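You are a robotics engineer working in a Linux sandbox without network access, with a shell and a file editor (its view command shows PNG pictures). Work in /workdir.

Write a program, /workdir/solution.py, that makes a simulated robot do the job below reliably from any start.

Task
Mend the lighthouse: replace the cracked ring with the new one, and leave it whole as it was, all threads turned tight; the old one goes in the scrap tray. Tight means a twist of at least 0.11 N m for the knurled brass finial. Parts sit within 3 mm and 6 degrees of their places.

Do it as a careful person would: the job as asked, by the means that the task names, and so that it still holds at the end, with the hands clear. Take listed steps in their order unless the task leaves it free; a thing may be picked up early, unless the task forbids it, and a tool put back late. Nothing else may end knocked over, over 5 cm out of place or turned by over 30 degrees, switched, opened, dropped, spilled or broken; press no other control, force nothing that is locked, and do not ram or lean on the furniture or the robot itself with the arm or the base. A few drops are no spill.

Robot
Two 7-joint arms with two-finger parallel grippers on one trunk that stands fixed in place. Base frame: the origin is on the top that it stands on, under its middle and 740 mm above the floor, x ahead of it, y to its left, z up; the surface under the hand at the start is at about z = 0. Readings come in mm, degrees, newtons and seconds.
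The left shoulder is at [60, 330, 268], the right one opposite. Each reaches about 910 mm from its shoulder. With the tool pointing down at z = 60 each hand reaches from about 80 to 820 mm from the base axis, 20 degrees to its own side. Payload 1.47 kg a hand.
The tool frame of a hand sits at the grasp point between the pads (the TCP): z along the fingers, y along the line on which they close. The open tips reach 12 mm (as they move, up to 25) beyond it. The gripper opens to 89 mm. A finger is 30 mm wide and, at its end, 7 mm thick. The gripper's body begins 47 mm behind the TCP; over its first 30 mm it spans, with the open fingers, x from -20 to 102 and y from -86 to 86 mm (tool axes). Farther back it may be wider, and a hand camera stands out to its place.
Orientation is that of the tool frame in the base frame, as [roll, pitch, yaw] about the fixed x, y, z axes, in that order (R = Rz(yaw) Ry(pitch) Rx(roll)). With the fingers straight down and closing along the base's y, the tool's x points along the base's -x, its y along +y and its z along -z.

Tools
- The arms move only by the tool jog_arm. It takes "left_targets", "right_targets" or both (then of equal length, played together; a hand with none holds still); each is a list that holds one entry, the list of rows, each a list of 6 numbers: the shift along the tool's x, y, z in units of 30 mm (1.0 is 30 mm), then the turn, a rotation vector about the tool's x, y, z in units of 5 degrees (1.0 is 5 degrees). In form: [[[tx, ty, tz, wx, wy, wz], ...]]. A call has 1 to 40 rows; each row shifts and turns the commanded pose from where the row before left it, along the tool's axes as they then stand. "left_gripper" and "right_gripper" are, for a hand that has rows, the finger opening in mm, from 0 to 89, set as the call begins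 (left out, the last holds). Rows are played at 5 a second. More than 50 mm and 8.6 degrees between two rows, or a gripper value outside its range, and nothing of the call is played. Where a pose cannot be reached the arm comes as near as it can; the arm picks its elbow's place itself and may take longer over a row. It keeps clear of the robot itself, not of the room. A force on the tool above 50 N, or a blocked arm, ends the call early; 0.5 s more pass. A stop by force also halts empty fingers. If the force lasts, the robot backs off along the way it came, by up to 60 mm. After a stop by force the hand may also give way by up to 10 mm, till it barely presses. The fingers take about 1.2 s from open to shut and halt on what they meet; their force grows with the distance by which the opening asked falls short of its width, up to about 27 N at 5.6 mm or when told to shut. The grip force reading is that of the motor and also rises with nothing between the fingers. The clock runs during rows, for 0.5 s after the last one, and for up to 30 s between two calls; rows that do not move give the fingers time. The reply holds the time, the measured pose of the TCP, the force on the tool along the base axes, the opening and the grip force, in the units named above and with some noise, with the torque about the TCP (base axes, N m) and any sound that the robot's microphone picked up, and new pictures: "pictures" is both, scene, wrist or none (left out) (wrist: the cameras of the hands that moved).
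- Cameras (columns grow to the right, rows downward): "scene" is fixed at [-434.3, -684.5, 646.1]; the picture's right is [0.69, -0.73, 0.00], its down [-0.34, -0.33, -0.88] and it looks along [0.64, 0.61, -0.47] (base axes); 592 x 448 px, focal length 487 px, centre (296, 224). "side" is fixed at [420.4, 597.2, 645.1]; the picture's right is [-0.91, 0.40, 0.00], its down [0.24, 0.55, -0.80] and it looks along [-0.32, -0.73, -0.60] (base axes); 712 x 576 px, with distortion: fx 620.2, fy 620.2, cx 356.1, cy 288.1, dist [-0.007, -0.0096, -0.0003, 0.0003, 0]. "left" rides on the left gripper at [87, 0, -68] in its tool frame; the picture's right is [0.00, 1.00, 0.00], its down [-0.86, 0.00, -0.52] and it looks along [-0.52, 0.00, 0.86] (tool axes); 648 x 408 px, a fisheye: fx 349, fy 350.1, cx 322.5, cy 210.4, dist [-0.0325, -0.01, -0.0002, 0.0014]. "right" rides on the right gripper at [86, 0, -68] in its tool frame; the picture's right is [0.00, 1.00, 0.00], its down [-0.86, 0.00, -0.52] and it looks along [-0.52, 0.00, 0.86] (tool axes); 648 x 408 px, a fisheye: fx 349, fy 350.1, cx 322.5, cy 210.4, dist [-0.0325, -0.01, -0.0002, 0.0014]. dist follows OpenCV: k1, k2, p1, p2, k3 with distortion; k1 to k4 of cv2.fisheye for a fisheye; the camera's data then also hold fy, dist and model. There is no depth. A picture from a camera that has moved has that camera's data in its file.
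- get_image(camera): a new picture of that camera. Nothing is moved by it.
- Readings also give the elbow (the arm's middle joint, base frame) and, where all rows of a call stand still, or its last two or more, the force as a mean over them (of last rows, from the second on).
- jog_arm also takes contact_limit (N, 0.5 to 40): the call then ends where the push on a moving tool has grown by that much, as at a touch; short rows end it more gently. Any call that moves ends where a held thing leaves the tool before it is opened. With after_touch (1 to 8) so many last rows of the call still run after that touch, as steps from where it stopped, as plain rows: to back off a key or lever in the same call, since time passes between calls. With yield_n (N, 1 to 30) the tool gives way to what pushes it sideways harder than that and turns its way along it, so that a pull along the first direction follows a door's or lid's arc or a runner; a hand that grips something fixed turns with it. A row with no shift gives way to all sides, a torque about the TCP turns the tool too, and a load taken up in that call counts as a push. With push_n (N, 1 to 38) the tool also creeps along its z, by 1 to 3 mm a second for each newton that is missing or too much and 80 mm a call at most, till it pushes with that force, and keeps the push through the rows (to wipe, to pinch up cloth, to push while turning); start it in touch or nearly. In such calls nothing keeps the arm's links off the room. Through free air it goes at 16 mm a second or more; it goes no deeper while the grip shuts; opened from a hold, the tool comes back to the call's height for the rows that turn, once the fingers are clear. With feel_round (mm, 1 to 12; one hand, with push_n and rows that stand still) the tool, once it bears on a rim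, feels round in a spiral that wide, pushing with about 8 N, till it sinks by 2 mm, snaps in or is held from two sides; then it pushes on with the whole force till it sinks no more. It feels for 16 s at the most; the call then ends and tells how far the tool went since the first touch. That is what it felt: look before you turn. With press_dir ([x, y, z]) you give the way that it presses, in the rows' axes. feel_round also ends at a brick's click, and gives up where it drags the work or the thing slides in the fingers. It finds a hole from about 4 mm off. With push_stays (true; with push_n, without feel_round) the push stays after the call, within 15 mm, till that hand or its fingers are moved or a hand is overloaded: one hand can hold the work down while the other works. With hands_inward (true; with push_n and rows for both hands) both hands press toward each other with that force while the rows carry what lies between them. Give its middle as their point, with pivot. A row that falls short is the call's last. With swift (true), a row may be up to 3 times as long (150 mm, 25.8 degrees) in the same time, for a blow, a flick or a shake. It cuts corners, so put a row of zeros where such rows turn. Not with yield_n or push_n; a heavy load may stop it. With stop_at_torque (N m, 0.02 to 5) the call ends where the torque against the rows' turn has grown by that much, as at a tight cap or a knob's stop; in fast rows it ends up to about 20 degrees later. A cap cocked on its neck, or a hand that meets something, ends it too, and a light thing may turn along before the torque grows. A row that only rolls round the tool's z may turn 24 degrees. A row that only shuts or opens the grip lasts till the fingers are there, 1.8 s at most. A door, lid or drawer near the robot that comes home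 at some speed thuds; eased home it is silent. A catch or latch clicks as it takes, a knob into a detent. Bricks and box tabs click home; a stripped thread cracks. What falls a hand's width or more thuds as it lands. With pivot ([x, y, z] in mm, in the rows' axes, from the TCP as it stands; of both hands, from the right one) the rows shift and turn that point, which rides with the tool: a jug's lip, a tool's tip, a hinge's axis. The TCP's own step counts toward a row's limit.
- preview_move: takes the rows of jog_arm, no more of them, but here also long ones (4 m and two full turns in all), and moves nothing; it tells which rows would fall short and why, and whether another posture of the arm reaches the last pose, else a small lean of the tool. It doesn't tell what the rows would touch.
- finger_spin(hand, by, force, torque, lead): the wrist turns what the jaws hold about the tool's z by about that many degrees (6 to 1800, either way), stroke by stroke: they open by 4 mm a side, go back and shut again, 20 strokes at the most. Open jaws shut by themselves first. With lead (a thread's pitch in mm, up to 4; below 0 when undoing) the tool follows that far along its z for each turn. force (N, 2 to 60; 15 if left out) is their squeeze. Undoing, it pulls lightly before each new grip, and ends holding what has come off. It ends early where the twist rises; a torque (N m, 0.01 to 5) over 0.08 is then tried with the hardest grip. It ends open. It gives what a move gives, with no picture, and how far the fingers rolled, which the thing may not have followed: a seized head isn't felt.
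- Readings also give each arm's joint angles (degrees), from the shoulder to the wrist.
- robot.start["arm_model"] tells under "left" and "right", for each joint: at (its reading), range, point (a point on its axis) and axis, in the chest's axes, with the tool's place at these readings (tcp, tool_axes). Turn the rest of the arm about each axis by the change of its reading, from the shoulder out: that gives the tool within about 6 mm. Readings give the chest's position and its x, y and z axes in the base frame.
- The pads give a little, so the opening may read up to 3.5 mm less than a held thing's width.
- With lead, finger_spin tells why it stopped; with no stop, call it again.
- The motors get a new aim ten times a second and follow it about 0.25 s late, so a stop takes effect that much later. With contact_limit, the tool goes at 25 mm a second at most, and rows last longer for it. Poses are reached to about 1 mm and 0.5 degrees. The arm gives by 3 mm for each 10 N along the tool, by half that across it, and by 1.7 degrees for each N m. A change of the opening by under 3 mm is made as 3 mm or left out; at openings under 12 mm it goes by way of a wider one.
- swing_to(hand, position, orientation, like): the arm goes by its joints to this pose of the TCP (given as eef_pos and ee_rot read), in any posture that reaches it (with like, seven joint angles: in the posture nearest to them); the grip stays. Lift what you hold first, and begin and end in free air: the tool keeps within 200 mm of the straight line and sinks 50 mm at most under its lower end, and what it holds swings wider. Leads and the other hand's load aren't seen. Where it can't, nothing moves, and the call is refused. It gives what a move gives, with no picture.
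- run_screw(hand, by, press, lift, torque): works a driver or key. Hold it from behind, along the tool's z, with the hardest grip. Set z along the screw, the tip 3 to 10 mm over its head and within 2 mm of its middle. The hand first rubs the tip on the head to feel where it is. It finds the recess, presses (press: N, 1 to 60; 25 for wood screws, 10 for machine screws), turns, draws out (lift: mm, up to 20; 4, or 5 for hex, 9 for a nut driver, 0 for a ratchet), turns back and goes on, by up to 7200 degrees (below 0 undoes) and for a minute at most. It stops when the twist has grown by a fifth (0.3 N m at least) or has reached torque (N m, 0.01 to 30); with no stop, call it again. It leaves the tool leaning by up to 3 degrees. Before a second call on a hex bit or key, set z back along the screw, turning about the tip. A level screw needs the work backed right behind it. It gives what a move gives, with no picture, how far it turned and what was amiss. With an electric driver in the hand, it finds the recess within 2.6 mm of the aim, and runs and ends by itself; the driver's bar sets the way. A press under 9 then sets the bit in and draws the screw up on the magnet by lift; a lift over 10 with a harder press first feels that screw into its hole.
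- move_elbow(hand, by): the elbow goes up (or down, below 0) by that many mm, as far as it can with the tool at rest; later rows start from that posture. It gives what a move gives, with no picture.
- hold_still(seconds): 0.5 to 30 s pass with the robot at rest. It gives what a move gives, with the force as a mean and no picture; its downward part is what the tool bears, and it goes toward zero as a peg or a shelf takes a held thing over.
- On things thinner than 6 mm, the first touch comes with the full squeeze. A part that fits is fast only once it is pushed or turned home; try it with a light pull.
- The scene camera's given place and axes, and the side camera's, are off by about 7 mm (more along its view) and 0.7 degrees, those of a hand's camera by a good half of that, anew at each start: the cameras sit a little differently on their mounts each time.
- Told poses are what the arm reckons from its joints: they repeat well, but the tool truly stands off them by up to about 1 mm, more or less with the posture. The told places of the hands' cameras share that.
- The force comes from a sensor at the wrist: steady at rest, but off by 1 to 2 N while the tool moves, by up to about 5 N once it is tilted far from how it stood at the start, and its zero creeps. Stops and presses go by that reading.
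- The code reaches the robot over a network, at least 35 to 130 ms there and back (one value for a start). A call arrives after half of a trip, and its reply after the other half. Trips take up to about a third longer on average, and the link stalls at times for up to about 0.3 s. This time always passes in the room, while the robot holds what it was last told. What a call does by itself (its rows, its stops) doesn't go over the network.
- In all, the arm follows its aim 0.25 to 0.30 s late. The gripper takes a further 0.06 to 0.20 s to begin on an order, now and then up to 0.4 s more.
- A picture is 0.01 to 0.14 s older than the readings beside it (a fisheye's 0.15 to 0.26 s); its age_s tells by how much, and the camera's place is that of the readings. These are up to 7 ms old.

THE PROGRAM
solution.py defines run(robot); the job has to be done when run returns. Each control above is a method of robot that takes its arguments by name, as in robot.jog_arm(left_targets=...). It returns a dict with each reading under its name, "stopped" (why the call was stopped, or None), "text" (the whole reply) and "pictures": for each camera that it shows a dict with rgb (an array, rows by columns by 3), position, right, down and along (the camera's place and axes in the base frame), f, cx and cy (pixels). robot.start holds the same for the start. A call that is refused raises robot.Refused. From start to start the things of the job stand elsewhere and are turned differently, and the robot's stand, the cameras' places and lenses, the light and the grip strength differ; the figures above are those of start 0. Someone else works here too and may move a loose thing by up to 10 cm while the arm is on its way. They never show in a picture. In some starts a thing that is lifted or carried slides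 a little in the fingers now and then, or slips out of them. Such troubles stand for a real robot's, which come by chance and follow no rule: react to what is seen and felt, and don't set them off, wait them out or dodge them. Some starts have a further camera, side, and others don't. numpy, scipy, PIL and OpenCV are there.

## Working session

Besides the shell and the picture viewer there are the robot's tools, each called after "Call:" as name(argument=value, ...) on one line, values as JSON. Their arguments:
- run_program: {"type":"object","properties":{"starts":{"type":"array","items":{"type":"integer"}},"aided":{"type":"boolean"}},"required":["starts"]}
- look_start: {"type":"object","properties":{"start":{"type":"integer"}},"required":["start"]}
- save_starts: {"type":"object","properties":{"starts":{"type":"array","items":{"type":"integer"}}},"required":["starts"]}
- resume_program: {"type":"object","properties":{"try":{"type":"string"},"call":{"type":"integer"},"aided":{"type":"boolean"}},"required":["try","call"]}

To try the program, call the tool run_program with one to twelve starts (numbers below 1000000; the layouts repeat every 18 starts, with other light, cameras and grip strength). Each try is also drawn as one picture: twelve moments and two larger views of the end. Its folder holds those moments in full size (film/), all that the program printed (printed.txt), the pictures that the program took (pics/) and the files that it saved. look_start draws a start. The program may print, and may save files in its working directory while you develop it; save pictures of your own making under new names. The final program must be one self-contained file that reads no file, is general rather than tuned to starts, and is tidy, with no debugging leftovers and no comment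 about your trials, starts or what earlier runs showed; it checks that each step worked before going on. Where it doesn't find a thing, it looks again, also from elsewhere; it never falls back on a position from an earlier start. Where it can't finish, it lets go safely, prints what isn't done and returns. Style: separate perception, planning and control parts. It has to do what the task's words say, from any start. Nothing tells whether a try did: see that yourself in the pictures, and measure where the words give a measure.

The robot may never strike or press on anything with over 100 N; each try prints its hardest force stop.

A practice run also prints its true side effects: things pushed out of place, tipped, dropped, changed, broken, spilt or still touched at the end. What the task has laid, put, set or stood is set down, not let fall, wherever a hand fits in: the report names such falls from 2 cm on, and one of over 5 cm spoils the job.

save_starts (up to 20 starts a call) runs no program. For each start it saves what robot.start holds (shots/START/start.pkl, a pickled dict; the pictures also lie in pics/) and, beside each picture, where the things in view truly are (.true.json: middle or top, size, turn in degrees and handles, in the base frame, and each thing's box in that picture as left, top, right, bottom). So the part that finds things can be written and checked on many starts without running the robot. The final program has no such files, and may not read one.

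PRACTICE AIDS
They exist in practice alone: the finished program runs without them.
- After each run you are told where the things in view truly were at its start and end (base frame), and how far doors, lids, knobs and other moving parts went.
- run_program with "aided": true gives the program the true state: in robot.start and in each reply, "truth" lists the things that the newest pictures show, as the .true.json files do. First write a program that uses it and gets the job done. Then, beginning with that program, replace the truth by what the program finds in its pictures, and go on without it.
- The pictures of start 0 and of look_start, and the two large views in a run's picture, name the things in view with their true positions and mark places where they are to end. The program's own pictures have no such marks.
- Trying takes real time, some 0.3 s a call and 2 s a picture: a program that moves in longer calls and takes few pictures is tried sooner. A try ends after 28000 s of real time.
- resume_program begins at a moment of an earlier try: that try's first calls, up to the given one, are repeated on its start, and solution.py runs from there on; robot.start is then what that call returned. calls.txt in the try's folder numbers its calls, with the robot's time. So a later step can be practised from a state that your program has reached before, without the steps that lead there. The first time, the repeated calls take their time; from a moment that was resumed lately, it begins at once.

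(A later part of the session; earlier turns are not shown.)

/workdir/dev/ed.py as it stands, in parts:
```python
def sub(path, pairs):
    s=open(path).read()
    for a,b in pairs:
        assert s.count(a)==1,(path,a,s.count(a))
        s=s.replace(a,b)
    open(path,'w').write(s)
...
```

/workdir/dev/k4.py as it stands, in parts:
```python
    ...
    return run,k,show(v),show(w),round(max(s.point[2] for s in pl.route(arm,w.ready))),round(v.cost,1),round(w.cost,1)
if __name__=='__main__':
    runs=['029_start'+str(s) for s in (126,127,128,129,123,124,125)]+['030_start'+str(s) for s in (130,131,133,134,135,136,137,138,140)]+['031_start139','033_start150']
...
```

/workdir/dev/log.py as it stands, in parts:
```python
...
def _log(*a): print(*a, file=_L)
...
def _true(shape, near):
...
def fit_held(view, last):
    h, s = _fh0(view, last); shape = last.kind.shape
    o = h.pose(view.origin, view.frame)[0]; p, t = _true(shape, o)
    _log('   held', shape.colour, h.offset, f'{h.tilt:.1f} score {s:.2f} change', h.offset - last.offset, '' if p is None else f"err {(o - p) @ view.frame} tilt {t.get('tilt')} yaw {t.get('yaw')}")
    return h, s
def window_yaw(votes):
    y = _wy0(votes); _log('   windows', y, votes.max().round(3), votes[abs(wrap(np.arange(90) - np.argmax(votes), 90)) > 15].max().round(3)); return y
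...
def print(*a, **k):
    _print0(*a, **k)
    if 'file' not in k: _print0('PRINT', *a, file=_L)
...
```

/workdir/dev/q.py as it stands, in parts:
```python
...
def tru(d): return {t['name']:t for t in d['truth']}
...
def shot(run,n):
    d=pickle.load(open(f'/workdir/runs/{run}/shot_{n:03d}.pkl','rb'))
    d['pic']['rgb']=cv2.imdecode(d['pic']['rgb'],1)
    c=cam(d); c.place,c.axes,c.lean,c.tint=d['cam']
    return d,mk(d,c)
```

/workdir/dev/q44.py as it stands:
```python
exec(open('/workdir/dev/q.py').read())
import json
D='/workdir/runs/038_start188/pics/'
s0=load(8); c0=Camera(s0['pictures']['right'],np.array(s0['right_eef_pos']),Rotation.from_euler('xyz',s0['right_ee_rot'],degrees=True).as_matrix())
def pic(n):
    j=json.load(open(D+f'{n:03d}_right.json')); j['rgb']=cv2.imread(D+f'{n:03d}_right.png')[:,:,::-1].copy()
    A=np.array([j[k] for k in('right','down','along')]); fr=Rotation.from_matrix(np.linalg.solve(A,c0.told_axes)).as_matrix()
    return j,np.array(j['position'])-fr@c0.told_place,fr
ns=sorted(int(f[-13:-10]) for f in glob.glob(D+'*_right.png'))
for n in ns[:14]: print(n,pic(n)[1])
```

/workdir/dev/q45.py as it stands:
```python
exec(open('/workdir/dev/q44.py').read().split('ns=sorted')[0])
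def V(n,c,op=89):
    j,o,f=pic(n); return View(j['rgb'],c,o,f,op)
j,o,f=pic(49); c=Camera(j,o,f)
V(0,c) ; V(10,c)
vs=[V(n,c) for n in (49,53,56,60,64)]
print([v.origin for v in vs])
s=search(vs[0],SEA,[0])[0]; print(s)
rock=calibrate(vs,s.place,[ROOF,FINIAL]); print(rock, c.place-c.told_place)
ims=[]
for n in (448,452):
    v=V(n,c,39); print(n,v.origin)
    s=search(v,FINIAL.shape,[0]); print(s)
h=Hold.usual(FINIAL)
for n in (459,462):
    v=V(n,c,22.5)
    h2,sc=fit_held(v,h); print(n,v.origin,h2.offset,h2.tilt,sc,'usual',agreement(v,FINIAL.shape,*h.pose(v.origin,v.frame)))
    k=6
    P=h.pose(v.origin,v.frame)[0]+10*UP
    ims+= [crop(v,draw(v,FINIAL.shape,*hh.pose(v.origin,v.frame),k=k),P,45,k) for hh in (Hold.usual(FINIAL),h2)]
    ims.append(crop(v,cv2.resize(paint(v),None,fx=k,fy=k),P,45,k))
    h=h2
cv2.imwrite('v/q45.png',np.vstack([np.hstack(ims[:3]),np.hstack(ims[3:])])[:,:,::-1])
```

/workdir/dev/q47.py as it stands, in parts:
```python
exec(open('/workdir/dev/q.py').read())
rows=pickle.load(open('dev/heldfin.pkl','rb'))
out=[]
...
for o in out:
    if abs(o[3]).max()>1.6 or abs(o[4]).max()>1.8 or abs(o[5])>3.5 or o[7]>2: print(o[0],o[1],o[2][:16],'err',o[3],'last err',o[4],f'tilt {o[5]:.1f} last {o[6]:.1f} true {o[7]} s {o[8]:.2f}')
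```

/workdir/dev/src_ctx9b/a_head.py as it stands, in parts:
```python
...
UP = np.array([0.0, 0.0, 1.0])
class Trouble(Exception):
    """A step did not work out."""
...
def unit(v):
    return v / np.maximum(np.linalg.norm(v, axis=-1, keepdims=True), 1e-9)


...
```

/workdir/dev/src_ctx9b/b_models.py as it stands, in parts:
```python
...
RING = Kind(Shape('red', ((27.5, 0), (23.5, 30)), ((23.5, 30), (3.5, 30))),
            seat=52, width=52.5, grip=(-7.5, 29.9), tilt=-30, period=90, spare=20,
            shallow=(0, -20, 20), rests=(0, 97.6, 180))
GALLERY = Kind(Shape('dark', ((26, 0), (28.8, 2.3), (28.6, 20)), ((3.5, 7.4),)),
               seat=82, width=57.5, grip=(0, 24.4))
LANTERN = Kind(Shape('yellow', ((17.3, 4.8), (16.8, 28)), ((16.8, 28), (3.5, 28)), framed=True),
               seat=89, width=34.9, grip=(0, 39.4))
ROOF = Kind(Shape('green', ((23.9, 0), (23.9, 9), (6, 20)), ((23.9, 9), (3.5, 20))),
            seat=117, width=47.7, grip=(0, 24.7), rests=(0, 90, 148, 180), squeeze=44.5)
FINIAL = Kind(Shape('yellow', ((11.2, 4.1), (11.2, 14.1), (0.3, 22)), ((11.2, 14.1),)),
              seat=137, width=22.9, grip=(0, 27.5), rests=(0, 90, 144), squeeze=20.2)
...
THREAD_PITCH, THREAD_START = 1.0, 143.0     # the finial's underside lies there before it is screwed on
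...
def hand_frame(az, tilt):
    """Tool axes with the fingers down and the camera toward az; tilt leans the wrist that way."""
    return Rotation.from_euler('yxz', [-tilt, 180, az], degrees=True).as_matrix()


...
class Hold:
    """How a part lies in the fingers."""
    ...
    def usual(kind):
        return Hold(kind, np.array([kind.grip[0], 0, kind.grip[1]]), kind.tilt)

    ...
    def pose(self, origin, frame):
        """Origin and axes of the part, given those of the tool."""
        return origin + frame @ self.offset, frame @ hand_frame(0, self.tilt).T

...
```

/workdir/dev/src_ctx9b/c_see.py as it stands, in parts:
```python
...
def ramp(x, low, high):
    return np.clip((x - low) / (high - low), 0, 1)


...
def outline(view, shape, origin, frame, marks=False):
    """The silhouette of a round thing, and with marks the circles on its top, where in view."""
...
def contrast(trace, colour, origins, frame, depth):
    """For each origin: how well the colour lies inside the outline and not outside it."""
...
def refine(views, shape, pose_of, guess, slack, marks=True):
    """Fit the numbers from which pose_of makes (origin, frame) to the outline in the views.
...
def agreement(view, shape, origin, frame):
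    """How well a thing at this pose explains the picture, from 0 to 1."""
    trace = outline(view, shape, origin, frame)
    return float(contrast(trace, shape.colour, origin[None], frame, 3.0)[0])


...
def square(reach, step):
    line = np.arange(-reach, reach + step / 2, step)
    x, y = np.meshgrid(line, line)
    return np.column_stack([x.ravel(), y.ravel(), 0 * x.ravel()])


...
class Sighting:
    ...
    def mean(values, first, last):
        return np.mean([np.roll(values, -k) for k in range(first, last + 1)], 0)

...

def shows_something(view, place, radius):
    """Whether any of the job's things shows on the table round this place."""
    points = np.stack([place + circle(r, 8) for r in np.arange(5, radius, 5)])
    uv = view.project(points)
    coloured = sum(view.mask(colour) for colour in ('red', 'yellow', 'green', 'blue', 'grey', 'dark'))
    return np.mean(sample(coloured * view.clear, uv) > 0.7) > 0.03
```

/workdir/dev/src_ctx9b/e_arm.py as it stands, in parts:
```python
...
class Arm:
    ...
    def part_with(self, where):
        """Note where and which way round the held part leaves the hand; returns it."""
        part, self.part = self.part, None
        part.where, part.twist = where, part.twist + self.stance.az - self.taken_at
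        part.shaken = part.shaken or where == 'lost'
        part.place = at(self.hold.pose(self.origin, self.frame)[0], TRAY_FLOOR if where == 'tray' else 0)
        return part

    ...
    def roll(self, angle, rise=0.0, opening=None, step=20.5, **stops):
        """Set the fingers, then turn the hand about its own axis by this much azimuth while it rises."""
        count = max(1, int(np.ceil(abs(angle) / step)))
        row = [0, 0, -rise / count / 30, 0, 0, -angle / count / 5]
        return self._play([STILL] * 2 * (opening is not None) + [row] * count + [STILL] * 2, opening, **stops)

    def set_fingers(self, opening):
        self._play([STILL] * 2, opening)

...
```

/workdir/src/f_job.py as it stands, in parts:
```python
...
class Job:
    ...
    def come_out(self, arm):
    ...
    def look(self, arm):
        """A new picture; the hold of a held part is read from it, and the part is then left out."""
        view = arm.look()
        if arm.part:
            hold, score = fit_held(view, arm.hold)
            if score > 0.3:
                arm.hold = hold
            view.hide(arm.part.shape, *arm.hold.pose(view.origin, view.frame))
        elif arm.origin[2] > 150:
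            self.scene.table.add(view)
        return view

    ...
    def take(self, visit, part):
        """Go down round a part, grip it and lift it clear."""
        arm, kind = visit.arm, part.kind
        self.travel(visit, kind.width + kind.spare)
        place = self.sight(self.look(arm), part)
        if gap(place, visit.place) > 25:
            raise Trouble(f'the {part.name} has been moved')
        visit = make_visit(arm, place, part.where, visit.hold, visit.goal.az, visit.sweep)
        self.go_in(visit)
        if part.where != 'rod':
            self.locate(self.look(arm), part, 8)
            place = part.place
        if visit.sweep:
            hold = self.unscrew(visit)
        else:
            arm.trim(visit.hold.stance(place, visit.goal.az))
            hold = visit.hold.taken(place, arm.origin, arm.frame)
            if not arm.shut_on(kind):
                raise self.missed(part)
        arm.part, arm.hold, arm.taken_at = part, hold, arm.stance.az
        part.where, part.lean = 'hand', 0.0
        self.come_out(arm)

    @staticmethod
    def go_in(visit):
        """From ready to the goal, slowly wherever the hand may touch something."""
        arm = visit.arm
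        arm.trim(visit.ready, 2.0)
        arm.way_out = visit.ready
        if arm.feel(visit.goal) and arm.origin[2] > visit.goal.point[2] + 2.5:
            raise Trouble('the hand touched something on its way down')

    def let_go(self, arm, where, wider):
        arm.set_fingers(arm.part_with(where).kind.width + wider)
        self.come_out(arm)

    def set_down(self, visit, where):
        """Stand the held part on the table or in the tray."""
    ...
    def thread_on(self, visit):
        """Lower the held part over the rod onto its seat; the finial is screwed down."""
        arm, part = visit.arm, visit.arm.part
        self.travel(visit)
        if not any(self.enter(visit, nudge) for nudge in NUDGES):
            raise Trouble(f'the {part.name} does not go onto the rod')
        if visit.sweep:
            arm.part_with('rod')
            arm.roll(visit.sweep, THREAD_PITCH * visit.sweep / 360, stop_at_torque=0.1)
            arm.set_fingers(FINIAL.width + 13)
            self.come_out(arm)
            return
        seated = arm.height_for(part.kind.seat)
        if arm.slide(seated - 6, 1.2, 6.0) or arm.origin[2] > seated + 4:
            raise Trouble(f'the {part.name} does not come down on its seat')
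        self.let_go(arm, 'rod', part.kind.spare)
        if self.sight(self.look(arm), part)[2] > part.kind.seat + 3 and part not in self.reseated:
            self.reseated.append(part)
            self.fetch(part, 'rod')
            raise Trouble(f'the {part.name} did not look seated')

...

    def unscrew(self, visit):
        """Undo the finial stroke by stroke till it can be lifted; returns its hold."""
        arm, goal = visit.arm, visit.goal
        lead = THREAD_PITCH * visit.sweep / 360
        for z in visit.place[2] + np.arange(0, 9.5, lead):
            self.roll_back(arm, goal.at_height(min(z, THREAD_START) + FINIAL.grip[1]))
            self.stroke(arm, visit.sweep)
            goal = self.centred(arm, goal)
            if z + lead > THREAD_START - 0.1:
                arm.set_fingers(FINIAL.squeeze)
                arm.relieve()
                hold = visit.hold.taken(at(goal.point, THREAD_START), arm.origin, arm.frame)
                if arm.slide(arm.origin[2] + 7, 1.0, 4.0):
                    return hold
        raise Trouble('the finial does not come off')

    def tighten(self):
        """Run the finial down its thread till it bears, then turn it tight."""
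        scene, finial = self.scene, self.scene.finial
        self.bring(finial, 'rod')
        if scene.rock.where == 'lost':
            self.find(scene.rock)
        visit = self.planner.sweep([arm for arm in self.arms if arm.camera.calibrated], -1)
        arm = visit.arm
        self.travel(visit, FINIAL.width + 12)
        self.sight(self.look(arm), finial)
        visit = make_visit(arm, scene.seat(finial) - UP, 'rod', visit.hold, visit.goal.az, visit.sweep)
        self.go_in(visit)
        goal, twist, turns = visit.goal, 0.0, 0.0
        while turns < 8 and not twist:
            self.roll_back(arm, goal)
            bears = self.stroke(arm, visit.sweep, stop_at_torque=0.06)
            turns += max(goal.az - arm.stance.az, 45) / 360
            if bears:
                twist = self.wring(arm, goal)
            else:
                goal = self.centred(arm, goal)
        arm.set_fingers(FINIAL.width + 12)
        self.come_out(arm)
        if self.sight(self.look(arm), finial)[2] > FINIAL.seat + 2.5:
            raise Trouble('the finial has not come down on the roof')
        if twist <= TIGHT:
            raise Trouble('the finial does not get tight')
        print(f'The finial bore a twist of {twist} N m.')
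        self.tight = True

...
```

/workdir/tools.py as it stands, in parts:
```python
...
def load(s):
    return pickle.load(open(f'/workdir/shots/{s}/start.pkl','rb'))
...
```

```bash
cd /workdir && cat > dev/q48.py <<'E'
exec(open('/workdir/dev/q.py').read())
import os
N={'finial':'knurled brass finial','roof':'lighthouse roof','lantern':'lighthouse lantern','gallery':'railed gallery','new ring':'new ring','cracked ring':'cracked ring'}
rows=[]
for run in sorted(os.listdir('runs')):
    if int(run[:3])<22: continue
    for f in sorted(glob.glob(f'runs/{run}/shot_*.pkl')):
        d=pickle.load(open(f,'rb'))
        if d.get('part') and 'cam' in d:
            t=tru(d).get(N[d['part']])
            if t:
                fr=d['pose'][1]; ht=np.degrees(np.arccos(-fr[2,2]))
                rows.append((run,int(f[-7:-4]),d['tag'],t,d['part'],d['hold'],ht))
pickle.dump(rows,open('dev/heldall.pkl','wb'))
for p in N:
    r=[x for x in rows if x[4]==p and abs(abs(x[5][1])-x[6])<1.5 and abs(abs(x[5][1])-(30 if 'ring' in p else 0))<1]
    tl=np.array([x[3].get('tilt') or 0 for x in r]); print(p,len(r),np.percentile(tl,[50,90,95,99,100]),[(x[0],x[1],x[3].get('tilt')) for x in r if (x[3].get('tilt') or 0)>2])
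E
python3 dev/q48.py
```

```text
finial 176 [0. 1. 1. 1. 1.] []
roof 186 [0. 1. 1. 1. 1.] []
lantern 174 [  0.     1.     1.    49.79 180.  ] [('034_start148', 54, 180), ('035_start160', 60, 179)]
gallery 182 [0. 1. 1. 1. 1.] []
new ring 112 [0. 1. 2. 2. 3.] [('034_start153', 48, 3)]
cracked ring 110 [0. 1. 1. 2. 2.] []/workdir/dev/q48.py:12: RuntimeWarning: invalid value encountered in arccos
  fr=d['pose'][1]; ht=np.degrees(np.arccos(-fr[2,2]))
```

```bash
cd /workdir && cat > dev/q49.py <<'E'
exec(open('/workdir/dev/q.py').read())
from multiprocessing import Pool
rows=pickle.load(open('dev/heldall.pkl','rb'))
K={'finial':FINIAL,'roof':ROOF,'lantern':LANTERN,'gallery':GALLERY,'new ring':RING,'cracked ring':RING}
def fh(view,last,pen,slack,along=None):
    shape = last.kind.shape
    sight = unit((last.offset - shape.height / 2 * UP - view.camera.place) * [1, 0, 1])
    ways = np.array([np.cross([0, 1, 0], sight), [0, 1, 0], sight])
    def hold_of(x): return replace(last, offset=last.offset + x[:3] @ ways, tilt=last.tilt + x[3])
    def pose_of(x): return hold_of(x).pose(view.origin, view.frame)
    shifts = square(12, 1.0)[:, [0, 2, 1]]
    coarse = []
    for lean in (0, -8, 8, -16, 16):
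        origin, frame = pose_of(np.array([0, 0, 0, lean]))
        score = contrast(outline(view, shape, origin, frame), shape.colour, origin + shifts @ ways @ view.frame.T, frame, 4.0)
        score -= 0.004 * abs(shifts[:, 0]) + pen*abs(lean) + 10 / shape.radius ** 2 * abs(shifts[:, 2]) + 0.3 * ramp((shifts @ ways)[:, 2], -1.5, -6)
        coarse.append((score.max(), *shifts[np.argmax(score)], lean))
    x = refine([view], shape, pose_of, max(coarse)[1:], np.array([3, 1, (shape.radius / 22) ** 3, slack]))
    return hold_of(x), agreement(view, shape, *pose_of(x))
def fh2(view,last,k=3):
    # slide along the pull of gravity is the likely change
    shape = last.kind.shape
    small=min(shape.radius/22,1)
    def hold_of(x): return replace(last, offset=last.offset + x[:3], tilt=last.tilt + x[3])
    def pose_of(x): return hold_of(x).pose(view.origin, view.frame)
    shifts = square(12, 1.0)[:, [0, 2, 1]]
    coarse=[]
    for lean in (0, -8, 8, -16, 16):
        origin, frame = pose_of(np.array([0, 0, 0, lean]))
        score = contrast(outline(view, shape, origin, frame), shape.colour, origin + shifts @ view.frame.T, frame, 4.0)
        score -= 0.004/small**3*(abs(shifts[:, 0])+abs(lean)) + 0.004*abs(shifts[:,2]) + 0.3 * ramp(shifts[:, 2], -1.5, -6)
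        coarse.append((score.max(), *shifts[np.argmax(score)], lean))
    x = refine([view], shape, pose_of, max(coarse)[1:], np.array([3*small**k, 1, 3, 3*small**3]))
    return hold_of(x), agreement(view, shape, *pose_of(x))
VAR={'now':lambda v,l:fh(v,l,.004,3),
 'r2':lambda v,l:fh(v,l,.004/min(l.kind.shape.radius/22,1)**2,3*min(l.kind.shape.radius/22,1)**2),
 'r3':lambda v,l:fh(v,l,.004/min(l.kind.shape.radius/22,1)**3,3*min(l.kind.shape.radius/22,1)**3),
 'z3':lambda v,l:fh2(v,l,3),'z4':lambda v,l:fh2(v,l,4),
 }
def one(r):
    run,n,tag,t,part,hold,ht=r
    if (t.get('tilt') or 0)>12 or part not in sys.argv[1:]: return None
    d,v=shot(run,n); k=K[part]
    last=Hold(k,np.array(hold[0]),hold[1]); p=np.array(t['centre'])-k.shape.height/2*UP
    res={}
    for name,f in VAR.items():
        h,s=f(v,last); o,fr=h.pose(v.origin,v.frame)
        res[name]=np.r_[(o-p)@v.frame,np.degrees(np.arccos(min(1,fr[2,2])))-(t.get('tilt') or 0),s]
    res['last']=np.r_[(last.pose(v.origin,v.frame)[0]-p)@v.frame,0,0]
    return r,res
if __name__=='__main__':
    out=[o for o in Pool(4).map(one,rows) if o]
    for part in sys.argv[1:]:
        oo=[o for o in out if o[0][4]==part]
        for name in list(VAR)+['last']:
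            E=np.array([o[1][name] for o in oo]); print(part,name,len(E),'rms',np.sqrt((E**2).mean(0)),'max',abs(E).max(0))
        for r,res in oo:
            if abs(res['last'][2])>1.9: print(r[0],r[1],*[f'{k} {v[[0,2,3]].round(1)}' for k,v in res.items()])
E
nproc; time python3 dev/q49.py finial 2>&1 | tail -40
```

```text
2
finial now 181 rms [0.77 0.58 0.45 1.28 0.74] max [3.37 2.41 1.63 9.61 0.89]
finial r2 181 rms [0.89 0.58 0.77 1.58 0.74] max [4.42 2.42 5.62 8.96 0.94]
finial r3 181 rms [0.96 0.58 0.87 1.2  0.74] max [4.95 2.4  5.35 8.96 0.93]
finial z3 181 rms [1.78 0.57 2.   1.39 0.77] max [5.48 2.32 7.46 8.91 0.94]
finial z4 181 rms [1.45 0.57 1.48 1.75 0.76] max [ 5.01  2.31  7.08 12.18  0.9 ]
finial last 181 rms [0.79 0.46 0.7  0.   0.  ] max [3.95 2.16 3.5  0.   0.  ]
023_start13 9 now [ 1.2 -1.3  1.6] r2 [ 1.2 -1.3  1.9] r3 [ 1.2 -1.3  1.9] z3 [-0.  -0.3  0.3] z4 [-0.  -0.3  0.3] last [-0.  -2.5  0. ]
027_start120 8 now [ 1.  -0.7  3.3] r2 [ 1.  -0.7  3.3] r3 [ 1.  -0.7  3.1] z3 [-1.4  1.3  0.3] z4 [-1.5  1.4  0.4] last [-0.6 -2.3  0. ]
030_start136 8 now [ 1.7 -0.7  2.3] r2 [ 1.6 -0.7  2.1] r3 [ 1.6 -0.7  2.1] z3 [-0.5  1.1 -0.9] z4 [-0.6  1.2 -0.9] last [-0.1 -2.5  0. ]
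030_start140 9 now [-0.7 -0.2  0.2] r2 [-0.7 -0.2  0.2] r3 [ 0.2 -1.   0.8] z3 [-3.5  4.2  3.3] z4 [-2.   1.7  1.3] last [-0.9 -2.3  0. ]
034_start151 9 now [ 1.7 -1.6  1.7] r2 [ 1.7 -1.6  1.5] r3 [ 1.7 -1.6  1.5] z3 [-0.5  0.1 -0.6] z4 [-0.5  0.1 -0.6] last [ 0.5 -2.9  0. ]
035_start151 9 now [ 1.2 -0.9  3.3] r2 [ 1.2 -0.9  3.3] r3 [ 1.2 -0.9  3.2] z3 [-1.2  1.   0.1] z4 [-1.1  1.   0.1] last [-0.1 -2.3  0. ]
036_start164 10 now [ 1.4 -1.5  2.7] r2 [-0.6  0.  -0.4] r3 [ 1.3 -1.6  1.9] z3 [-1.4  0.7 -0.8] z4 [-1.4  0.9 -0.7] last [-0.4 -3.5  0. ]
036_start164 44 now [ 0.1 -0.5  2. ] r2 [ 0.1 -0.5  1.4] r3 [ 0.1 -0.5  1.5] z3 [-1.5  0.7 -0.4] z4 [-1.3  0.6 -0.3] last [-1.3 -2.1  0. ]
real	0m30.171s
user	0m57.244s
sys	0m0.871s
```

```bash
cd /workdir && python3 - <<'E'
s=open('dev/q49.py').read()
a=s.index("VAR={"); b=s.index("def one(r)")
s=s[:a]+'''def fh3(view,last,slack,pen=0.004):
    shape = last.kind.shape
    down=-hand_frame(0,last.tilt)[2]
    ways=np.array([np.cross([0,1,0],down),[0,1,0],down])
    def hold_of(x): return replace(last, offset=last.offset + x[:3]@ways, tilt=last.tilt + x[3])
    def pose_of(x): return hold_of(x).pose(view.origin, view.frame)
    zs=np.arange(-2,12.1,.5)
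    sc=[]
    for z in zs:
        origin, frame = pose_of(np.array([0, 0, z, 0]))
        sc.append(contrast(outline(view, shape, origin, frame), shape.colour, origin[None], frame, 4.0)[0]-pen*abs(z))
    x = refine([view], shape, pose_of, [0,0,zs[np.argmax(sc)],0], np.array(slack))
    return hold_of(x), agreement(view, shape, *pose_of(x))
VAR={'now':lambda v,l:fh(v,l,.004,3),
 'a':lambda v,l:fh3(v,l,[.5,.5,3,.5]),
 'b':lambda v,l:fh3(v,l,[.2,.3,3,.2]),
 'c':lambda v,l:fh3(v,l,[.1,.1,3,.1]),
 'd':lambda v,l:fh3(v,l,[.2,.3,3,.2],.02),
 'e':lambda v,l:fh3(v,l,[.01,.01,3,.01],.02),
 }
'''+s[b:]
s=s.replace("last=Hold(k,np.array(hold[0]),hold[1]);","last=Hold(k,np.array(hold[0]),hold[1])\n    if abs(hold[1]-k.tilt)>0.01: return None\n   ")
open('dev/q49.py','w').write(s)
E
time python3 dev/q49.py finial 2>&1 | tail -40
```

```text
finial now 174 rms [0.7  0.55 0.45 1.29 0.74] max [3.15 2.41 1.63 9.61 0.89]
finial a 174 rms [1.95 0.55 2.5  1.43 0.78] max [5.87 2.38 8.86 5.15 0.95]
finial b 174 rms [2.38 0.54 2.8  0.75 0.77] max [ 8.17  2.42 10.21  3.57  0.94]
finial c 174 rms [2.4  0.51 2.72 0.42 0.76] max [ 8.12  2.29 10.4   0.95  0.93]
finial d 174 rms [2.46 0.54 2.9  0.75 0.77] max [ 8.07  2.42 10.14  3.57  0.94]
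finial e 174 rms [0.73 0.41 0.52 0.42 0.71] max [3.95 1.09 2.94 0.95 0.81]
finial last 174 rms [0.73 0.41 0.71 0.   0.  ] max [3.95 1.09 3.5  0.   0.  ]
023_start13 9 now [ 1.2 -1.3  1.6] a [-0.  -0.3  0.3] b [-0.  -0.3  0.3] c [-0.  -0.2  0.3] d [-0.  -0.3  0.3] e [-0.  -0.2  0.3] last [-0.  -2.5  0. ]
027_start120 8 now [ 1.  -0.7  3.3] a [-0.9  0.9  0.2] b [-0.7  0.6  0.2] c [-0.6  0.5  0.2] d [-0.7  0.6  0.2] e [-0.6  0.5  0.2] last [-0.6 -2.3  0. ]
030_start136 8 now [ 1.7 -0.7  2.3] a [-0.2  0.8 -0.8] b [-0.2  0.8 -0.9] c [-0.1  0.7 -0.9] d [-0.2  0.8 -0.9] e [-0.1  0.7 -0.9] last [-0.1 -2.5  0. ]
030_start140 9 now [-0.7 -0.2  0.2] a [-3.8  4.5  3.3] b [-3.6  4.2  3.1] c [-1.4  0.3 -0.8] d [-3.6  4.2  3.1] e [-0.9 -0.2 -0.8] last [-0.9 -2.3  0. ]
034_start151 9 now [ 1.7 -1.6  1.7] a [-0.3 -0.1 -0.6] b [-0.2 -0.1 -0.6] c [-0.2 -0.1 -0.6] d [-0.2 -0.1 -0.6] e [ 0.5 -0.8 -0.6] last [ 0.5 -2.9  0. ]
035_start151 9 now [ 1.2 -0.9  3.3] a [-1.   0.9  0. ] b [-1.   0.9  0. ] c [-1.   0.9  0. ] d [-1.   0.9  0. ] e [-0.1  0.   0. ] last [-0.1 -2.3  0. ]
036_start164 10 now [ 1.4 -1.5  2.7] a [-0.7  0.2 -0.5] b [-0.5 -0.1 -0.3] c [-1.1  0.3 -0.6] d [-0.5 -0.1 -0.3] e [-0.4 -0.3 -0.6] last [-0.4 -3.5  0. ]
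036_start164 44 now [ 0.1 -0.5  2. ] a [-1.5  0.8 -0.4] b [-1.3  0.6 -0.4] c [-1.3  0.5 -0.8] d [-1.3  0.6 -0.4] e [-1.3  0.5 -0.8] last [-1.3 -2.1  0. ]
real	0m40.617s
user	1m16.424s
sys	0m0.974s
```

```bash
cd /workdir && cat > dev/q50.py <<'E'
exec(open('/workdir/dev/q.py').read())
def fit_slid(view,last,pen=0.02,depth=4.0):
    shape=last.kind.shape
    def hold_of(x): return replace(last, offset=last.offset - x[0]*hand_frame(0,last.tilt)[2])
    def pose_of(x): return hold_of(x).pose(view.origin, view.frame)
    slides=np.arange(-2,10.1,.5)
    sc=[agreement(view,shape,*pose_of([s]))-pen*abs(s) for s in slides]
    x=refine([view],shape,pose_of,[slides[np.argmax(sc)]],3.0)
    return hold_of(x), agreement(view, shape, *pose_of(x))
if __name__=='__main__':
  rows=pickle.load(open('dev/heldfin.pkl','rb'))
  for pen in (0,0.02,0.04):
    out=[]
    for run,n,tag,t in rows:
        d,v=shot(run,n)
        if (t.get('tilt') or 0)>12 or abs(d['hold'][1])>0.01: continue
        last=Hold(FINIAL,np.array(d['hold'][0]),d['hold'][1])
        h,s=fit_slid(v,last,pen); o=h.pose(v.origin,v.frame)[0]
        p=np.array(t['centre'])-11*UP
        e=(o-p)@v.frame; e0=(last.pose(v.origin,v.frame)[0]-p)@v.frame
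        out.append((run,n,tag,e,e0,s))
    E=np.array([o[3] for o in out]); print(pen,len(out),'fit',E.mean(0),E.std(0),abs(E).max(0),min(o[5] for o in out))
    for o in out:
        if abs(o[3]).max()>1.3 or abs(o[4]).max()>1.8: print('  ',o[0],o[1],o[2][:16],'err',o[3],'last err',o[4],f's {o[5]:.2f}')
E
python3 dev/q50.py
cat > dev/q51.py <<'E'
__name__='x'
exec(open('/workdir/dev/q50.py').read())
exec(open('/workdir/dev/q45.py').read().split('ims=[]')[0])
h=Hold.usual(FINIAL)
for n in (459,462):
    for pen in (0,.02,.04):
        h2,sc=fit_slid(V(n,c,22.5),h,pen); print(n,h2.offset,sc)
E
python3 dev/q51.py
```

```text
0 174 fit [-0.16 -0.02 -0.1 ] [0.71 0.41 0.51] [3.95 1.09 2.94] 0.3521592617034912
   023_start13 9 look<set_down<br err [-0.04 -0.19 -0.24] last err [-0.04 -0.19 -2.5 ] s 0.75
   026_start10 42 look<aim<thread_ err [-1.71  0.24 -0.01] last err [-1.71  0.24 -1.61] s 0.73
   027_start109 48 look<aim<thread_ err [-1.67 -0.34  1.07] last err [-1.67 -0.34  0.59] s 0.76
   027_start117 8 look<set_down<br err [ 1.71  0.93 -0.45] last err [1.71 0.93 0.1 ] s 0.73
   027_start119 42 look<aim<thread_ err [-1.44 -0.04  0.93] last err [-1.44 -0.04 -0.3 ] s 0.81
   027_start120 8 look<set_down<br err [-0.6  -0.11  0.5 ] last err [-0.6  -0.11 -2.3 ] s 0.75
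   029_start110 43 look<aim<thread_ err [-2.09 -0.46  0.35] last err [-2.09 -0.46  0.42] s 0.59
   029_start116 11 look<set_down<br err [-1.72  0.41  0.93] last err [-1.72  0.41 -0.72] s 0.67
   029_start120 9 look<set_down<br err [ 0.76 -0.11 -2.94] last err [ 0.76 -0.11  0.9 ] s 0.35
   029_start120 52 look<aim<thread_ err [-3.95 -0.29  0.11] last err [-3.95 -0.29 -1.2 ] s 0.73
   029_start128 47 look<aim<thread_ err [-2.22  0.68  0.47] last err [-2.22  0.68 -0.09] s 0.58
   029_start129 9 look<set_down<br err [-0.36  0.05 -1.59] last err [-0.36  0.05 -0.7 ] s 0.65
   030_start136 8 look<set_down<br err [-0.11 -0.23  0.68] last err [-0.11 -0.23 -2.5 ] s 0.70
   030_start140 9 look<set_down<br err [-0.95 -0.25 -0.18] last err [-0.95 -0.25 -2.3 ] s 0.69
   034_start151 9 look<set_down<de err [ 0.5  -0.41 -0.83] last err [ 0.5  -0.41 -2.9 ] s 0.73
   035_start151 9 look<set_down<de err [-0.14 -0.57  0.05] last err [-0.14 -0.57 -2.3 ] s 0.72
   035_start161 9 look<set_down<de err [ 1.56 -0.77 -0.69] last err [ 1.56 -0.77 -0.09] s 0.71
   036_start164 10 look<set_down<de err [-0.42  0.55 -0.34] last err [-0.42  0.55 -3.5 ] s 0.67
   036_start164 44 look<aim<enter<< err [-1.29 -0.52  0.49] last err [-1.29 -0.52 -2.1 ] s 0.77
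0.02 174 fit [-0.16 -0.02 -0.1 ] [0.71 0.41 0.51] [3.95 1.09 2.94] 0.3521592617034912
   023_start13 9 look<set_down<br err [-0.04 -0.19 -0.24] last err [-0.04 -0.19 -2.5 ] s 0.75
   026_start10 42 look<aim<thread_ err [-1.71  0.24 -0.01] last err [-1.71  0.24 -1.61] s 0.73
   027_start109 48 look<aim<thread_ err [-1.67 -0.34  1.07] last err [-1.67 -0.34  0.59] s 0.76
   027_start117 8 look<set_down<br err [ 1.71  0.93 -0.45] last err [1.71 0.93 0.1 ] s 0.73
   027_start119 42 look<aim<thread_ err [-1.44 -0.04  0.93] last err [-1.44 -0.04 -0.3 ] s 0.81
   027_start120 8 look<set_down<br err [-0.6  -0.11  0.5 ] last err [-0.6  -0.11 -2.3 ] s 0.75
   029_start110 43 look<aim<thread_ err [-2.09 -0.46  0.35] last err [-2.09 -0.46  0.42] s 0.59
   029_start116 11 look<set_down<br err [-1.72  0.41  0.93] last err [-1.72  0.41 -0.72] s 0.67
   029_start120 9 look<set_down<br err [ 0.76 -0.11 -2.94] last err [ 0.76 -0.11  0.9 ] s 0.35
   029_start120 52 look<aim<thread_ err [-3.95 -0.29  0.11] last err [-3.95 -0.29 -1.2 ] s 0.73
   029_start128 47 look<aim<thread_ err [-2.22  0.68  0.47] last err [-2.22  0.68 -0.09] s 0.58
   029_start129 9 look<set_down<br err [-0.36  0.05 -1.59] last err [-0.36  0.05 -0.7 ] s 0.65
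   030_start136 8 look<set_down<br err [-0.11 -0.23  0.68] last err [-0.11 -0.23 -2.5 ] s 0.70
   030_start140 9 look<set_down<br err [-0.95 -0.25 -0.18] last err [-0.95 -0.25 -2.3 ] s 0.69
   034_start151 9 look<set_down<de err [ 0.5  -0.41 -0.83] last err [ 0.5  -0.41 -2.9 ] s 0.73
   035_start151 9 look<set_down<de err [-0.14 -0.57  0.05] last err [-0.14 -0.57 -2.3 ] s 0.72
   035_start161 9 look<set_down<de err [ 1.56 -0.77 -0.69] last err [ 1.56 -0.77 -0.09] s 0.71
   036_start164 10 look<set_down<de err [-0.42  0.55 -0.34] last err [-0.42  0.55 -3.5 ] s 0.67
   036_start164 44 look<aim<enter<< err [-1.29 -0.52  0.49] last err [-1.29 -0.52 -2.1 ] s 0.77
0.04 174 fit [-0.16 -0.02 -0.1 ] [0.71 0.41 0.5 ] [3.95 1.09 2.94] 0.3521592617034912
   023_start13 9 look<set_down<br err [-0.04 -0.19 -0.24] last err [-0.04 -0.19 -2.5 ] s 0.75
   026_start10 42 look<aim<thread_ err [-1.71  0.24 -0.01] last err [-1.71  0.24 -1.61] s 0.73
   027_start109 48 look<aim<thread_ err [-1.67 -0.34  1.07] last err [-1.67 -0.34  0.59] s 0.76
   027_start117 8 look<set_down<br err [ 1.71  0.93 -0.45] last err [1.71 0.93 0.1 ] s 0.73
   027_start119 42 look<aim<thread_ err [-1.44 -0.04  0.93] last err [-1.44 -0.04 -0.3 ] s 0.81
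   027_start120 8 look<set_down<br err [-0.6  -0.11  0.5 ] last err [-0.6  -0.11 -2.3 ] s 0.75
   029_start110 43 look<aim<thread_ err [-2.09 -0.46  0.35] last err [-2.09 -0.46  0.42] s 0.59
   029_start116 11 look<set_down<br err [-1.72  0.41  0.96] last err [-1.72  0.41 -0.72] s 0.67
   029_start120 9 look<set_down<br err [ 0.76 -0.11 -2.94] last err [ 0.76 -0.11  0.9 ] s 0.35
   029_start120 52 look<aim<thread_ err [-3.95 -0.29  0.11] last err [-3.95 -0.29 -1.2 ] s 0.73
   029_start128 47 look<aim<thread_ err [-2.22  0.68  0.47] last err [-2.22  0.68 -0.09] s 0.58
   029_start129 9 look<set_down<br err [-0.36  0.05 -1.59] last err [-0.36  0.05 -0.7 ] s 0.65
   030_start136 8 look<set_down<br err [-0.11 -0.23  0.68] last err [-0.11 -0.23 -2.5 ] s 0.70
   030_start140 9 look<set_down<br err [-0.95 -0.25 -0.18] last err [-0.95 -0.25 -2.3 ] s 0.69
   034_start151 9 look<set_down<de err [ 0.5  -0.41 -0.83] last err [ 0.5  -0.41 -2.9 ] s 0.73
   035_start151 9 look<set_down<de err [-0.14 -0.57  0.05] last err [-0.14 -0.57 -2.3 ] s 0.72
   035_start161 9 look<set_down<de err [ 1.56 -0.77 -0.69] last err [ 1.56 -0.77 -0.09] s 0.71
   036_start164 10 look<set_down<de err [-0.42  0.55 -0.34] last err [-0.42  0.55 -3.5 ] s 0.67
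   036_start164 44 look<aim<enter<< err [-1.29 -0.52  0.49] last err [-1.29 -0.52 -2.1 ] s 0.77
[array([238.55, 145.97, 306.59]), array([338.52, 161.94, 200.4 ]), array([240.42, 146.2 , 199.82]), array([238.44, 146.13, 199.96]), array([239.12, 146.5 , 199.96])]
Sighting(place=array([247.92, 154.63,   0.  ]), score=np.float64(0.6251925826072693), yaw=np.float64(3.765387092073832e-08), lean=0)
[241.12 149.71   0.  ] [-6.81 -2.76 13.25]
459 [ 0.   -0.   28.55] 0.588177502155304
459 [ 0.   -0.   28.53] 0.5862219929695129
459 [ 0.   -0.   28.53] 0.5862219929695129
462 [ 0.   -0.   28.26] 0.5221617817878723
462 [ 0.   -0.   28.19] 0.5126174688339233
462 [ 0.   -0.   28.19] 0.5126174688339233
```

```bash
cd /workdir && cat dev/ed.py && python3 - <<'E'
import sys; sys.path.insert(0,'dev')
from ed import sub
sub('src/c_see.py',[('''def shows_something(view, place, radius):''','''def fit_slid(view, last):
    """As fit_held, for a part whose sheen blurs its outline: only its slide along its own axis is read."""
    shape = last.kind.shape

    def hold_of(x):
        return replace(last, offset=last.offset - x[0] * hand_frame(0, last.tilt)[2])

    def pose_of(x):
        return hold_of(x).pose(view.origin, view.frame)

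    slide = max(np.arange(-2, 10.1, 0.5), key=lambda s: agreement(view, shape, *pose_of([s])) - 0.02 * abs(s))
    x = refine([view], shape, pose_of, [slide], 3.0)
    return hold_of(x), agreement(view, shape, *pose_of(x))


def shows_something(view, place, radius):''')])
sub('src/f_job.py',[('''            hold, score = fit_held(view, arm.hold)
''','''            hold, score = (fit_slid if arm.part.kind is FINIAL else fit_held)(view, arm.hold)
'''),
('''        if visit.sweep:
            arm.part_with('rod')
            arm.roll(visit.sweep, THREAD_PITCH * visit.sweep / 360, stop_at_torque=0.1)
            arm.set_fingers(FINIAL.width + 13)
            self.come_out(arm)
            return
''','''        if visit.sweep:
            self.catch_thread(visit)
            return
'''),
('''the finial is screwed down."""''','''the finial is started on its thread."""'''),
('''    def tighten(self):
''','''    def catch_thread(self, visit):
        """Give the held finial its first turn, and let go only if it then withstands a light pull."""
        arm = visit.arm
        arm.roll(visit.sweep, THREAD_PITCH * visit.sweep / 360, stop_at_torque=0.1)
        if self.comes_off(arm):
            arm.relaying = True
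            raise Trouble('the finial has not caught its thread')
        self.let_go(arm, 'rod', 13)

    def tighten(self):
'''),
('''                if arm.slide(arm.origin[2] + 7, 1.0, 4.0):
''','''                if self.comes_off(arm):
'''),
('''    def unscrew(self, visit):
''','''    @staticmethod
    def comes_off(arm):
        """Pull lightly at the gripped finial; tells whether it came up."""
        return arm.slide(arm.origin[2] + 7, 1.0, 4.0)

    def unscrew(self, visit):
''')])
s=open('dev/log.py').read()
s=s.replace('''def window_yaw(votes):''','''_fs0 = fit_slid
def fit_slid(view, last):
    h, s = _fs0(view, last); shape = last.kind.shape
    o = h.pose(view.origin, view.frame)[0]; p, t = _true(shape, o)
    _log('   held', shape.colour, h.offset, f'{h.tilt:.1f} score {s:.2f} change', h.offset - last.offset, '' if p is None else f"err {(o - p) @ view.frame} tilt {t.get('tilt')} yaw {t.get('yaw')}")
    return h, s
def window_yaw(votes):''')
open('dev/log.py','w').write(s)
E
cat > dev/q52.py <<'E'
exec(open('/workdir/dev/q.py').read())
rows=pickle.load(open('dev/heldfin.pkl','rb'))
for run,n,tag,t in rows:
    if (t.get('tilt') or 0)<=12: continue
    d,v=shot(run,n); last=Hold(FINIAL,np.array(d['hold'][0]),d['hold'][1]); o=[]
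    for f in (lambda v,l:(l,0),fit_held,fit_slid):
        h,s=f(v,last); p,fr=h.pose(v.origin,v.frame)
        o.append(f"{((p+11*fr[:,2]-t['centre'])@v.frame).round(1)} {np.degrees(np.arccos(fr[2,2])):.0f} s{s:.2f}")
    print(run,n,t['tilt'],*o,sep=' | ')
E
python3 dev/q52.py; ./build.sh log
```

```text
def sub(path, pairs):
    s=open(path).read()
    for a,b in pairs:
        assert s.count(a)==1,(path,a,s.count(a))
        s=s.replace(a,b)
    open(path,'w').write(s)
def between(path,a,b,new):
    s=open(path).read(); i=s.index(a); j=s.index(b,i) if b else len(s)
    open(path,'w').write(s[:i]+new+s[j:])
033_start146 | 57 | 91 | [ 1.3 -0.2 -0.9] 90 s0.00 | [-0.8 -0.1 -1.7] 97 s0.75 | [ 0.2 -0.2 -2.7] 90 s0.69
033_start146 | 70 | 15 | [-0.4  0.   0.2] 15 s0.00 | [-0.3  0.1  0.4] 15 s0.90 | [-0.1  0.   0.1] 15 s0.89
033_start150 | 66 | 89 | [ 0.4 -0.   0.1] 90 s0.00 | [ 2.3 -0.2 -2.9] 72 s0.78 | [ 0.2 -0.  -0.2] 90 s0.59
033_start150 | 74 | 15 | [0.4 0.4 0.1] 15 s0.00 | [0.4 0.3 0.1] 16 s0.96 | [0.3 0.4 0.1] 15 s0.96
034_start148 | 67 | 89 | [-1.   0.2  0.4] 90 s0.00 | [ 1.2  0.3 -2.4] 72 s0.75 | [-1.   0.2  0.4] 90 s0.61
034_start148 | 75 | 15 | [-0.8  0.6  0.7] 15 s0.00 | [-0.9  0.7  0.6] 15 s0.94 | [-1.   0.6  0.7] 15 s0.94
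034_start151 | 82 | 88 | [-1.8  0.7  0.1] 90 s0.00 | [-1.7  0.9  0.1] 90 s0.68 | [-1.7  0.7  0.2] 90 s0.66
034_start151 | 90 | 15 | [-1.8  0.7  0. ] 15 s0.00 | [-1.4  0.8  0.3] 15 s0.96 | [-0.9  0.7 -0.2] 15 s0.94
035_start148 | 72 | 88 | [-0.7 -0.5  0.2] 90 s0.00 | [ 1.4 -0.6 -2.7] 72 s0.76 | [-0.9 -0.5  0. ] 90 s0.62
035_start148 | 80 | 165 | [ 3.4 -0.8 -1.2] 15 s0.00 | [ 3.3 -0.7 -1.4] 14 s0.94 | [ 3.2 -0.8 -1.2] 15 s0.94
035_start148 | 88 | 88 | [-0.6 -0.6  0.9] 90 s0.00 | [-1.2 -0.6  0.8] 93 s0.79 | [-0.8 -0.6  0.5] 90 s0.74
035_start148 | 96 | 15 | [-0.9 -0.3 -0.1] 15 s0.00 | [-0.8 -0.2 -0.1] 15 s0.95 | [-0.7 -0.3 -0.2] 15 s0.94
035_start160 | 68 | 88 | [-1.6 -0.3  0.2] 90 s0.00 | [-3.4 -0.5  1.3] 101 s0.77 | [-1.6 -0.3  0.2] 90 s0.66
035_start160 | 76 | 17 | [-1.1 -0.5  1. ] 15 s0.00 | [-0.4 -0.5  0.6] 16 s0.95 | [-0.8 -0.5  0.9] 15 s0.96
035_start162 | 78 | 14 | [-0.4 -0.2  1.2] 15 s0.00 | [-0.6  0.3  1. ] 15 s0.93 | [-0.9 -0.2  1.3] 15 s0.90
2068 lines
```

Call:
run_program(starts=[188,164,120,185], aided=true)

```text
start 188: the program ran to its end; ended at 908 s after 502 calls; force stops 0; side effects: none; picture: runs/040_start188/film.png
truly, at the start (base frame, mm): new ring middle [184.0, 237.0, 15.0], turned -43.0 degrees; railed gallery middle [240.0, 150.0, 92.0], turned -90.0 degrees; lighthouse lantern middle [240.0, 150.0, 103.0], turned -90.0 degrees; lighthouse roof middle [240.0, 150.0, 127.0], turned -90.0 degrees; knurled brass finial middle [240.0, 150.0, 148.0], turned -90.0 degrees; cracked ring middle [240.0, 150.0, 67.0], turned -90.0 degrees; mayak scrap top [175.0, 476.0, 4.0], turned -85.0 degrees; leaflet middle [534.0, -88.0, 133.0], turned -98.0 degrees; glue bottle middle [645.0, 550.0, 60.0], turned -90.0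 degrees; scrap tray middle [175.0, 476.0, 13.0], turned -85.0 degrees; lighthouse rock middle [240.0, 150.0, 73.0], turned -90.0 degrees
truly, at the end (base frame, mm): new ring middle [239.0, 149.0, 67.0], turned -180.0 degrees; railed gallery middle [240.0, 149.0, 92.0], turned -90.0 degrees; lighthouse lantern middle [239.0, 149.0, 103.0], turned -90.0 degrees; lighthouse roof middle [240.0, 149.0, 127.0], turned -89.0 degrees; knurled brass finial middle [240.0, 150.0, 148.0], turned 77.0 degrees; cracked ring middle [174.0, 476.0, 19.0], turned 1.0 degrees; mayak scrap top [175.0, 476.0, 4.0], turned -85.0 degrees; leaflet middle [534.0, -88.0, 133.0], turned -98.0 degrees
Trying again: the new ring has left the fingers.
The finial bore a twist of 0.15 N m.
The lighthouse is mended.
calls 502 pics 72 real 1099

start 164: the program ran to its end; ended at 691 s after 368 calls; force stops 0; side effects: none; picture: runs/040_start164/film.png
truly, at the start (base frame, mm): new ring middle [103.0, 112.0, 15.0], turned 68.0 degrees; railed gallery middle [219.0, 134.0, 92.0], turned 45.0 degrees; lighthouse lantern middle [219.0, 134.0, 103.0], turned 45.0 degrees; lighthouse roof middle [219.0, 134.0, 127.0], turned 45.0 degrees; knurled brass finial middle [219.0, 134.0, 148.0], turned 45.0 degrees; cracked ring middle [219.0, 134.0, 67.0], turned 45.0 degrees; mayak scrap top [107.0, -166.0, 4.0], turned 65.0 degrees; leaflet middle [378.0, 495.0, 133.0], turned 50.0 degrees; lighthouse rock middle [219.0, 134.0, 73.0], turned 45.0 degrees
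truly, at the end (base frame, mm): new ring middle [220.0, 134.0, 67.0], turned 45.0 degrees; railed gallery middle [219.0, 134.0, 92.0], turned 45.0 degrees; lighthouse lantern middle [220.0, 134.0, 103.0], turned 46.0 degrees; lighthouse roof middle [219.0, 134.0, 127.0], turned 45.0 degrees; knurled brass finial middle [219.0, 134.0, 148.0], turned 40.0 degrees; cracked ring middle [108.0, -166.0, 19.0], turned -179.0 degrees; mayak scrap top [107.0, -166.0, 4.0], turned 65.0 degrees; leaflet middle [378.0, 495.0, 133.0], turned 50.0 degrees
The finial bore a twist of 0.15 N m.
The lighthouse is mended.
calls 368 pics 48 real 941

start 120: the program ran to its end; ended at 778 s after 403 calls; force stops 0; side effects: none; picture: runs/040_start120/film.png
truly, at the start (base frame, mm): new ring middle [142.0, 13.0, 15.0], turned -152.0 degrees; railed gallery middle [190.0, -100.0, 92.0], turned -90.0 degrees; lighthouse lantern middle [190.0, -100.0, 103.0], turned -90.0 degrees; lighthouse roof middle [190.0, -100.0, 127.0], turned -90.0 degrees; knurled brass finial middle [190.0, -100.0, 148.0], turned -90.0 degrees; cracked ring middle [190.0, -100.0, 67.0], turned -90.0 degrees; mayak scrap top [288.0, 227.0, 4.0], turned -96.0 degrees; leaflet middle [513.0, -259.0, 133.0], turned -79.0 degrees; lighthouse rock middle [190.0, -100.0, 73.0], turned -90.0 degrees; scrap tray middle [288.0, 227.0, 13.0], turned -96.0 degrees
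truly, at the end (base frame, mm): new ring middle [190.0, -100.0, 67.0], turned -180.0 degrees; railed gallery middle [190.0, -101.0, 92.0], turned -90.0 degrees; lighthouse lantern middle [189.0, -100.0, 103.0], turned -90.0 degrees; lighthouse roof middle [190.0, -100.0, 127.0], turned -90.0 degrees; knurled brass finial middle [190.0, -100.0, 148.0], turned 80.0 degrees; cracked ring middle [288.0, 227.0, 19.0], turned -92.0 degrees; mayak scrap top [288.0, 227.0, 4.0], turned -96.0 degrees; leaflet middle [513.0, -259.0, 133.0], turned -79.0 degrees; glue bottle middle [595.0, 300.0, 60.0], turned -90.0 degrees; paint pot middle [585.0, 400.0, 26.0], turned -60.0 degrees; scrap tray middle [288.0, 227.0, 13.0], turned -96.0 degrees
Trying again: the cracked ring has left the fingers.
The finial bore a twist of 0.15 N m.
The lighthouse is mended.
calls 403 pics 50 real 1040

start 185: the program ran to its end; ended at 957 s after 634 calls; force stops 0; side effects: none; picture: runs/040_start185/film.png
truly, at the start (base frame, mm): new ring middle [246.0, 26.0, 15.0], turned 131.0 degrees; railed gallery middle [190.0, -100.0, 92.0], turned -90.0 degrees; lighthouse lantern middle [190.0, -100.0, 103.0], turned -90.0 degrees; lighthouse roof middle [190.0, -100.0, 127.0], turned -90.0 degrees; knurled brass finial middle [190.0, -100.0, 148.0], turned -90.0 degrees; cracked ring middle [190.0, -100.0, 67.0], turned -90.0 degrees; mayak scrap top [206.0, 245.0, 4.0], turned -118.0 degrees; leaflet middle [467.0, -394.0, 133.0], turned -90.0 degrees; lighthouse rock middle [190.0, -100.0, 73.0], turned -90.0 degrees; scrap tray middle [206.0, 245.0, 13.0], turned -118.0 degrees
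truly, at the end (base frame, mm): new ring middle [189.0, -101.0, 67.0], turned 90.0 degrees; railed gallery middle [190.0, -101.0, 92.0], turned -90.0 degrees; lighthouse lantern middle [190.0, -101.0, 103.0], turned -90.0 degrees; lighthouse roof middle [191.0, -100.0, 127.0], turned -88.0 degrees; knurled brass finial middle [310.0, -181.0, -9.0], turned 70.0 degrees; cracked ring middle [206.0, 245.0, 19.0], turned -174.0 degrees; mayak scrap top [206.0, 245.0, 4.0], turned -118.0 degrees; leaflet middle [467.0, -394.0, 133.0], turned -90.0 degrees; glue bottle middle [595.0, 300.0, 60.0], turned -90.0 degrees; paint pot middle [585.0, 400.0, 26.0], turned -60.0 degrees
Trying again: the roof is not where it was.
Trying again: the finial has left the fingers.
Trying again: the finial is nowhere to be seen.
Trying again: the finial is nowhere to be seen.
Trying again: the finial is nowhere to be seen.
Trying again: the finial is nowhere to be seen.
Trying again: the finial is nowhere to be seen.
Trying again: the finial is nowhere to be seen.
Trying again: the finial is nowhere to be seen.
Giving up: a step failed too often.
Not done: the finial is not on the lighthouse; the finial has not been tightened.
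calls 634 pics 104 real 1242
```

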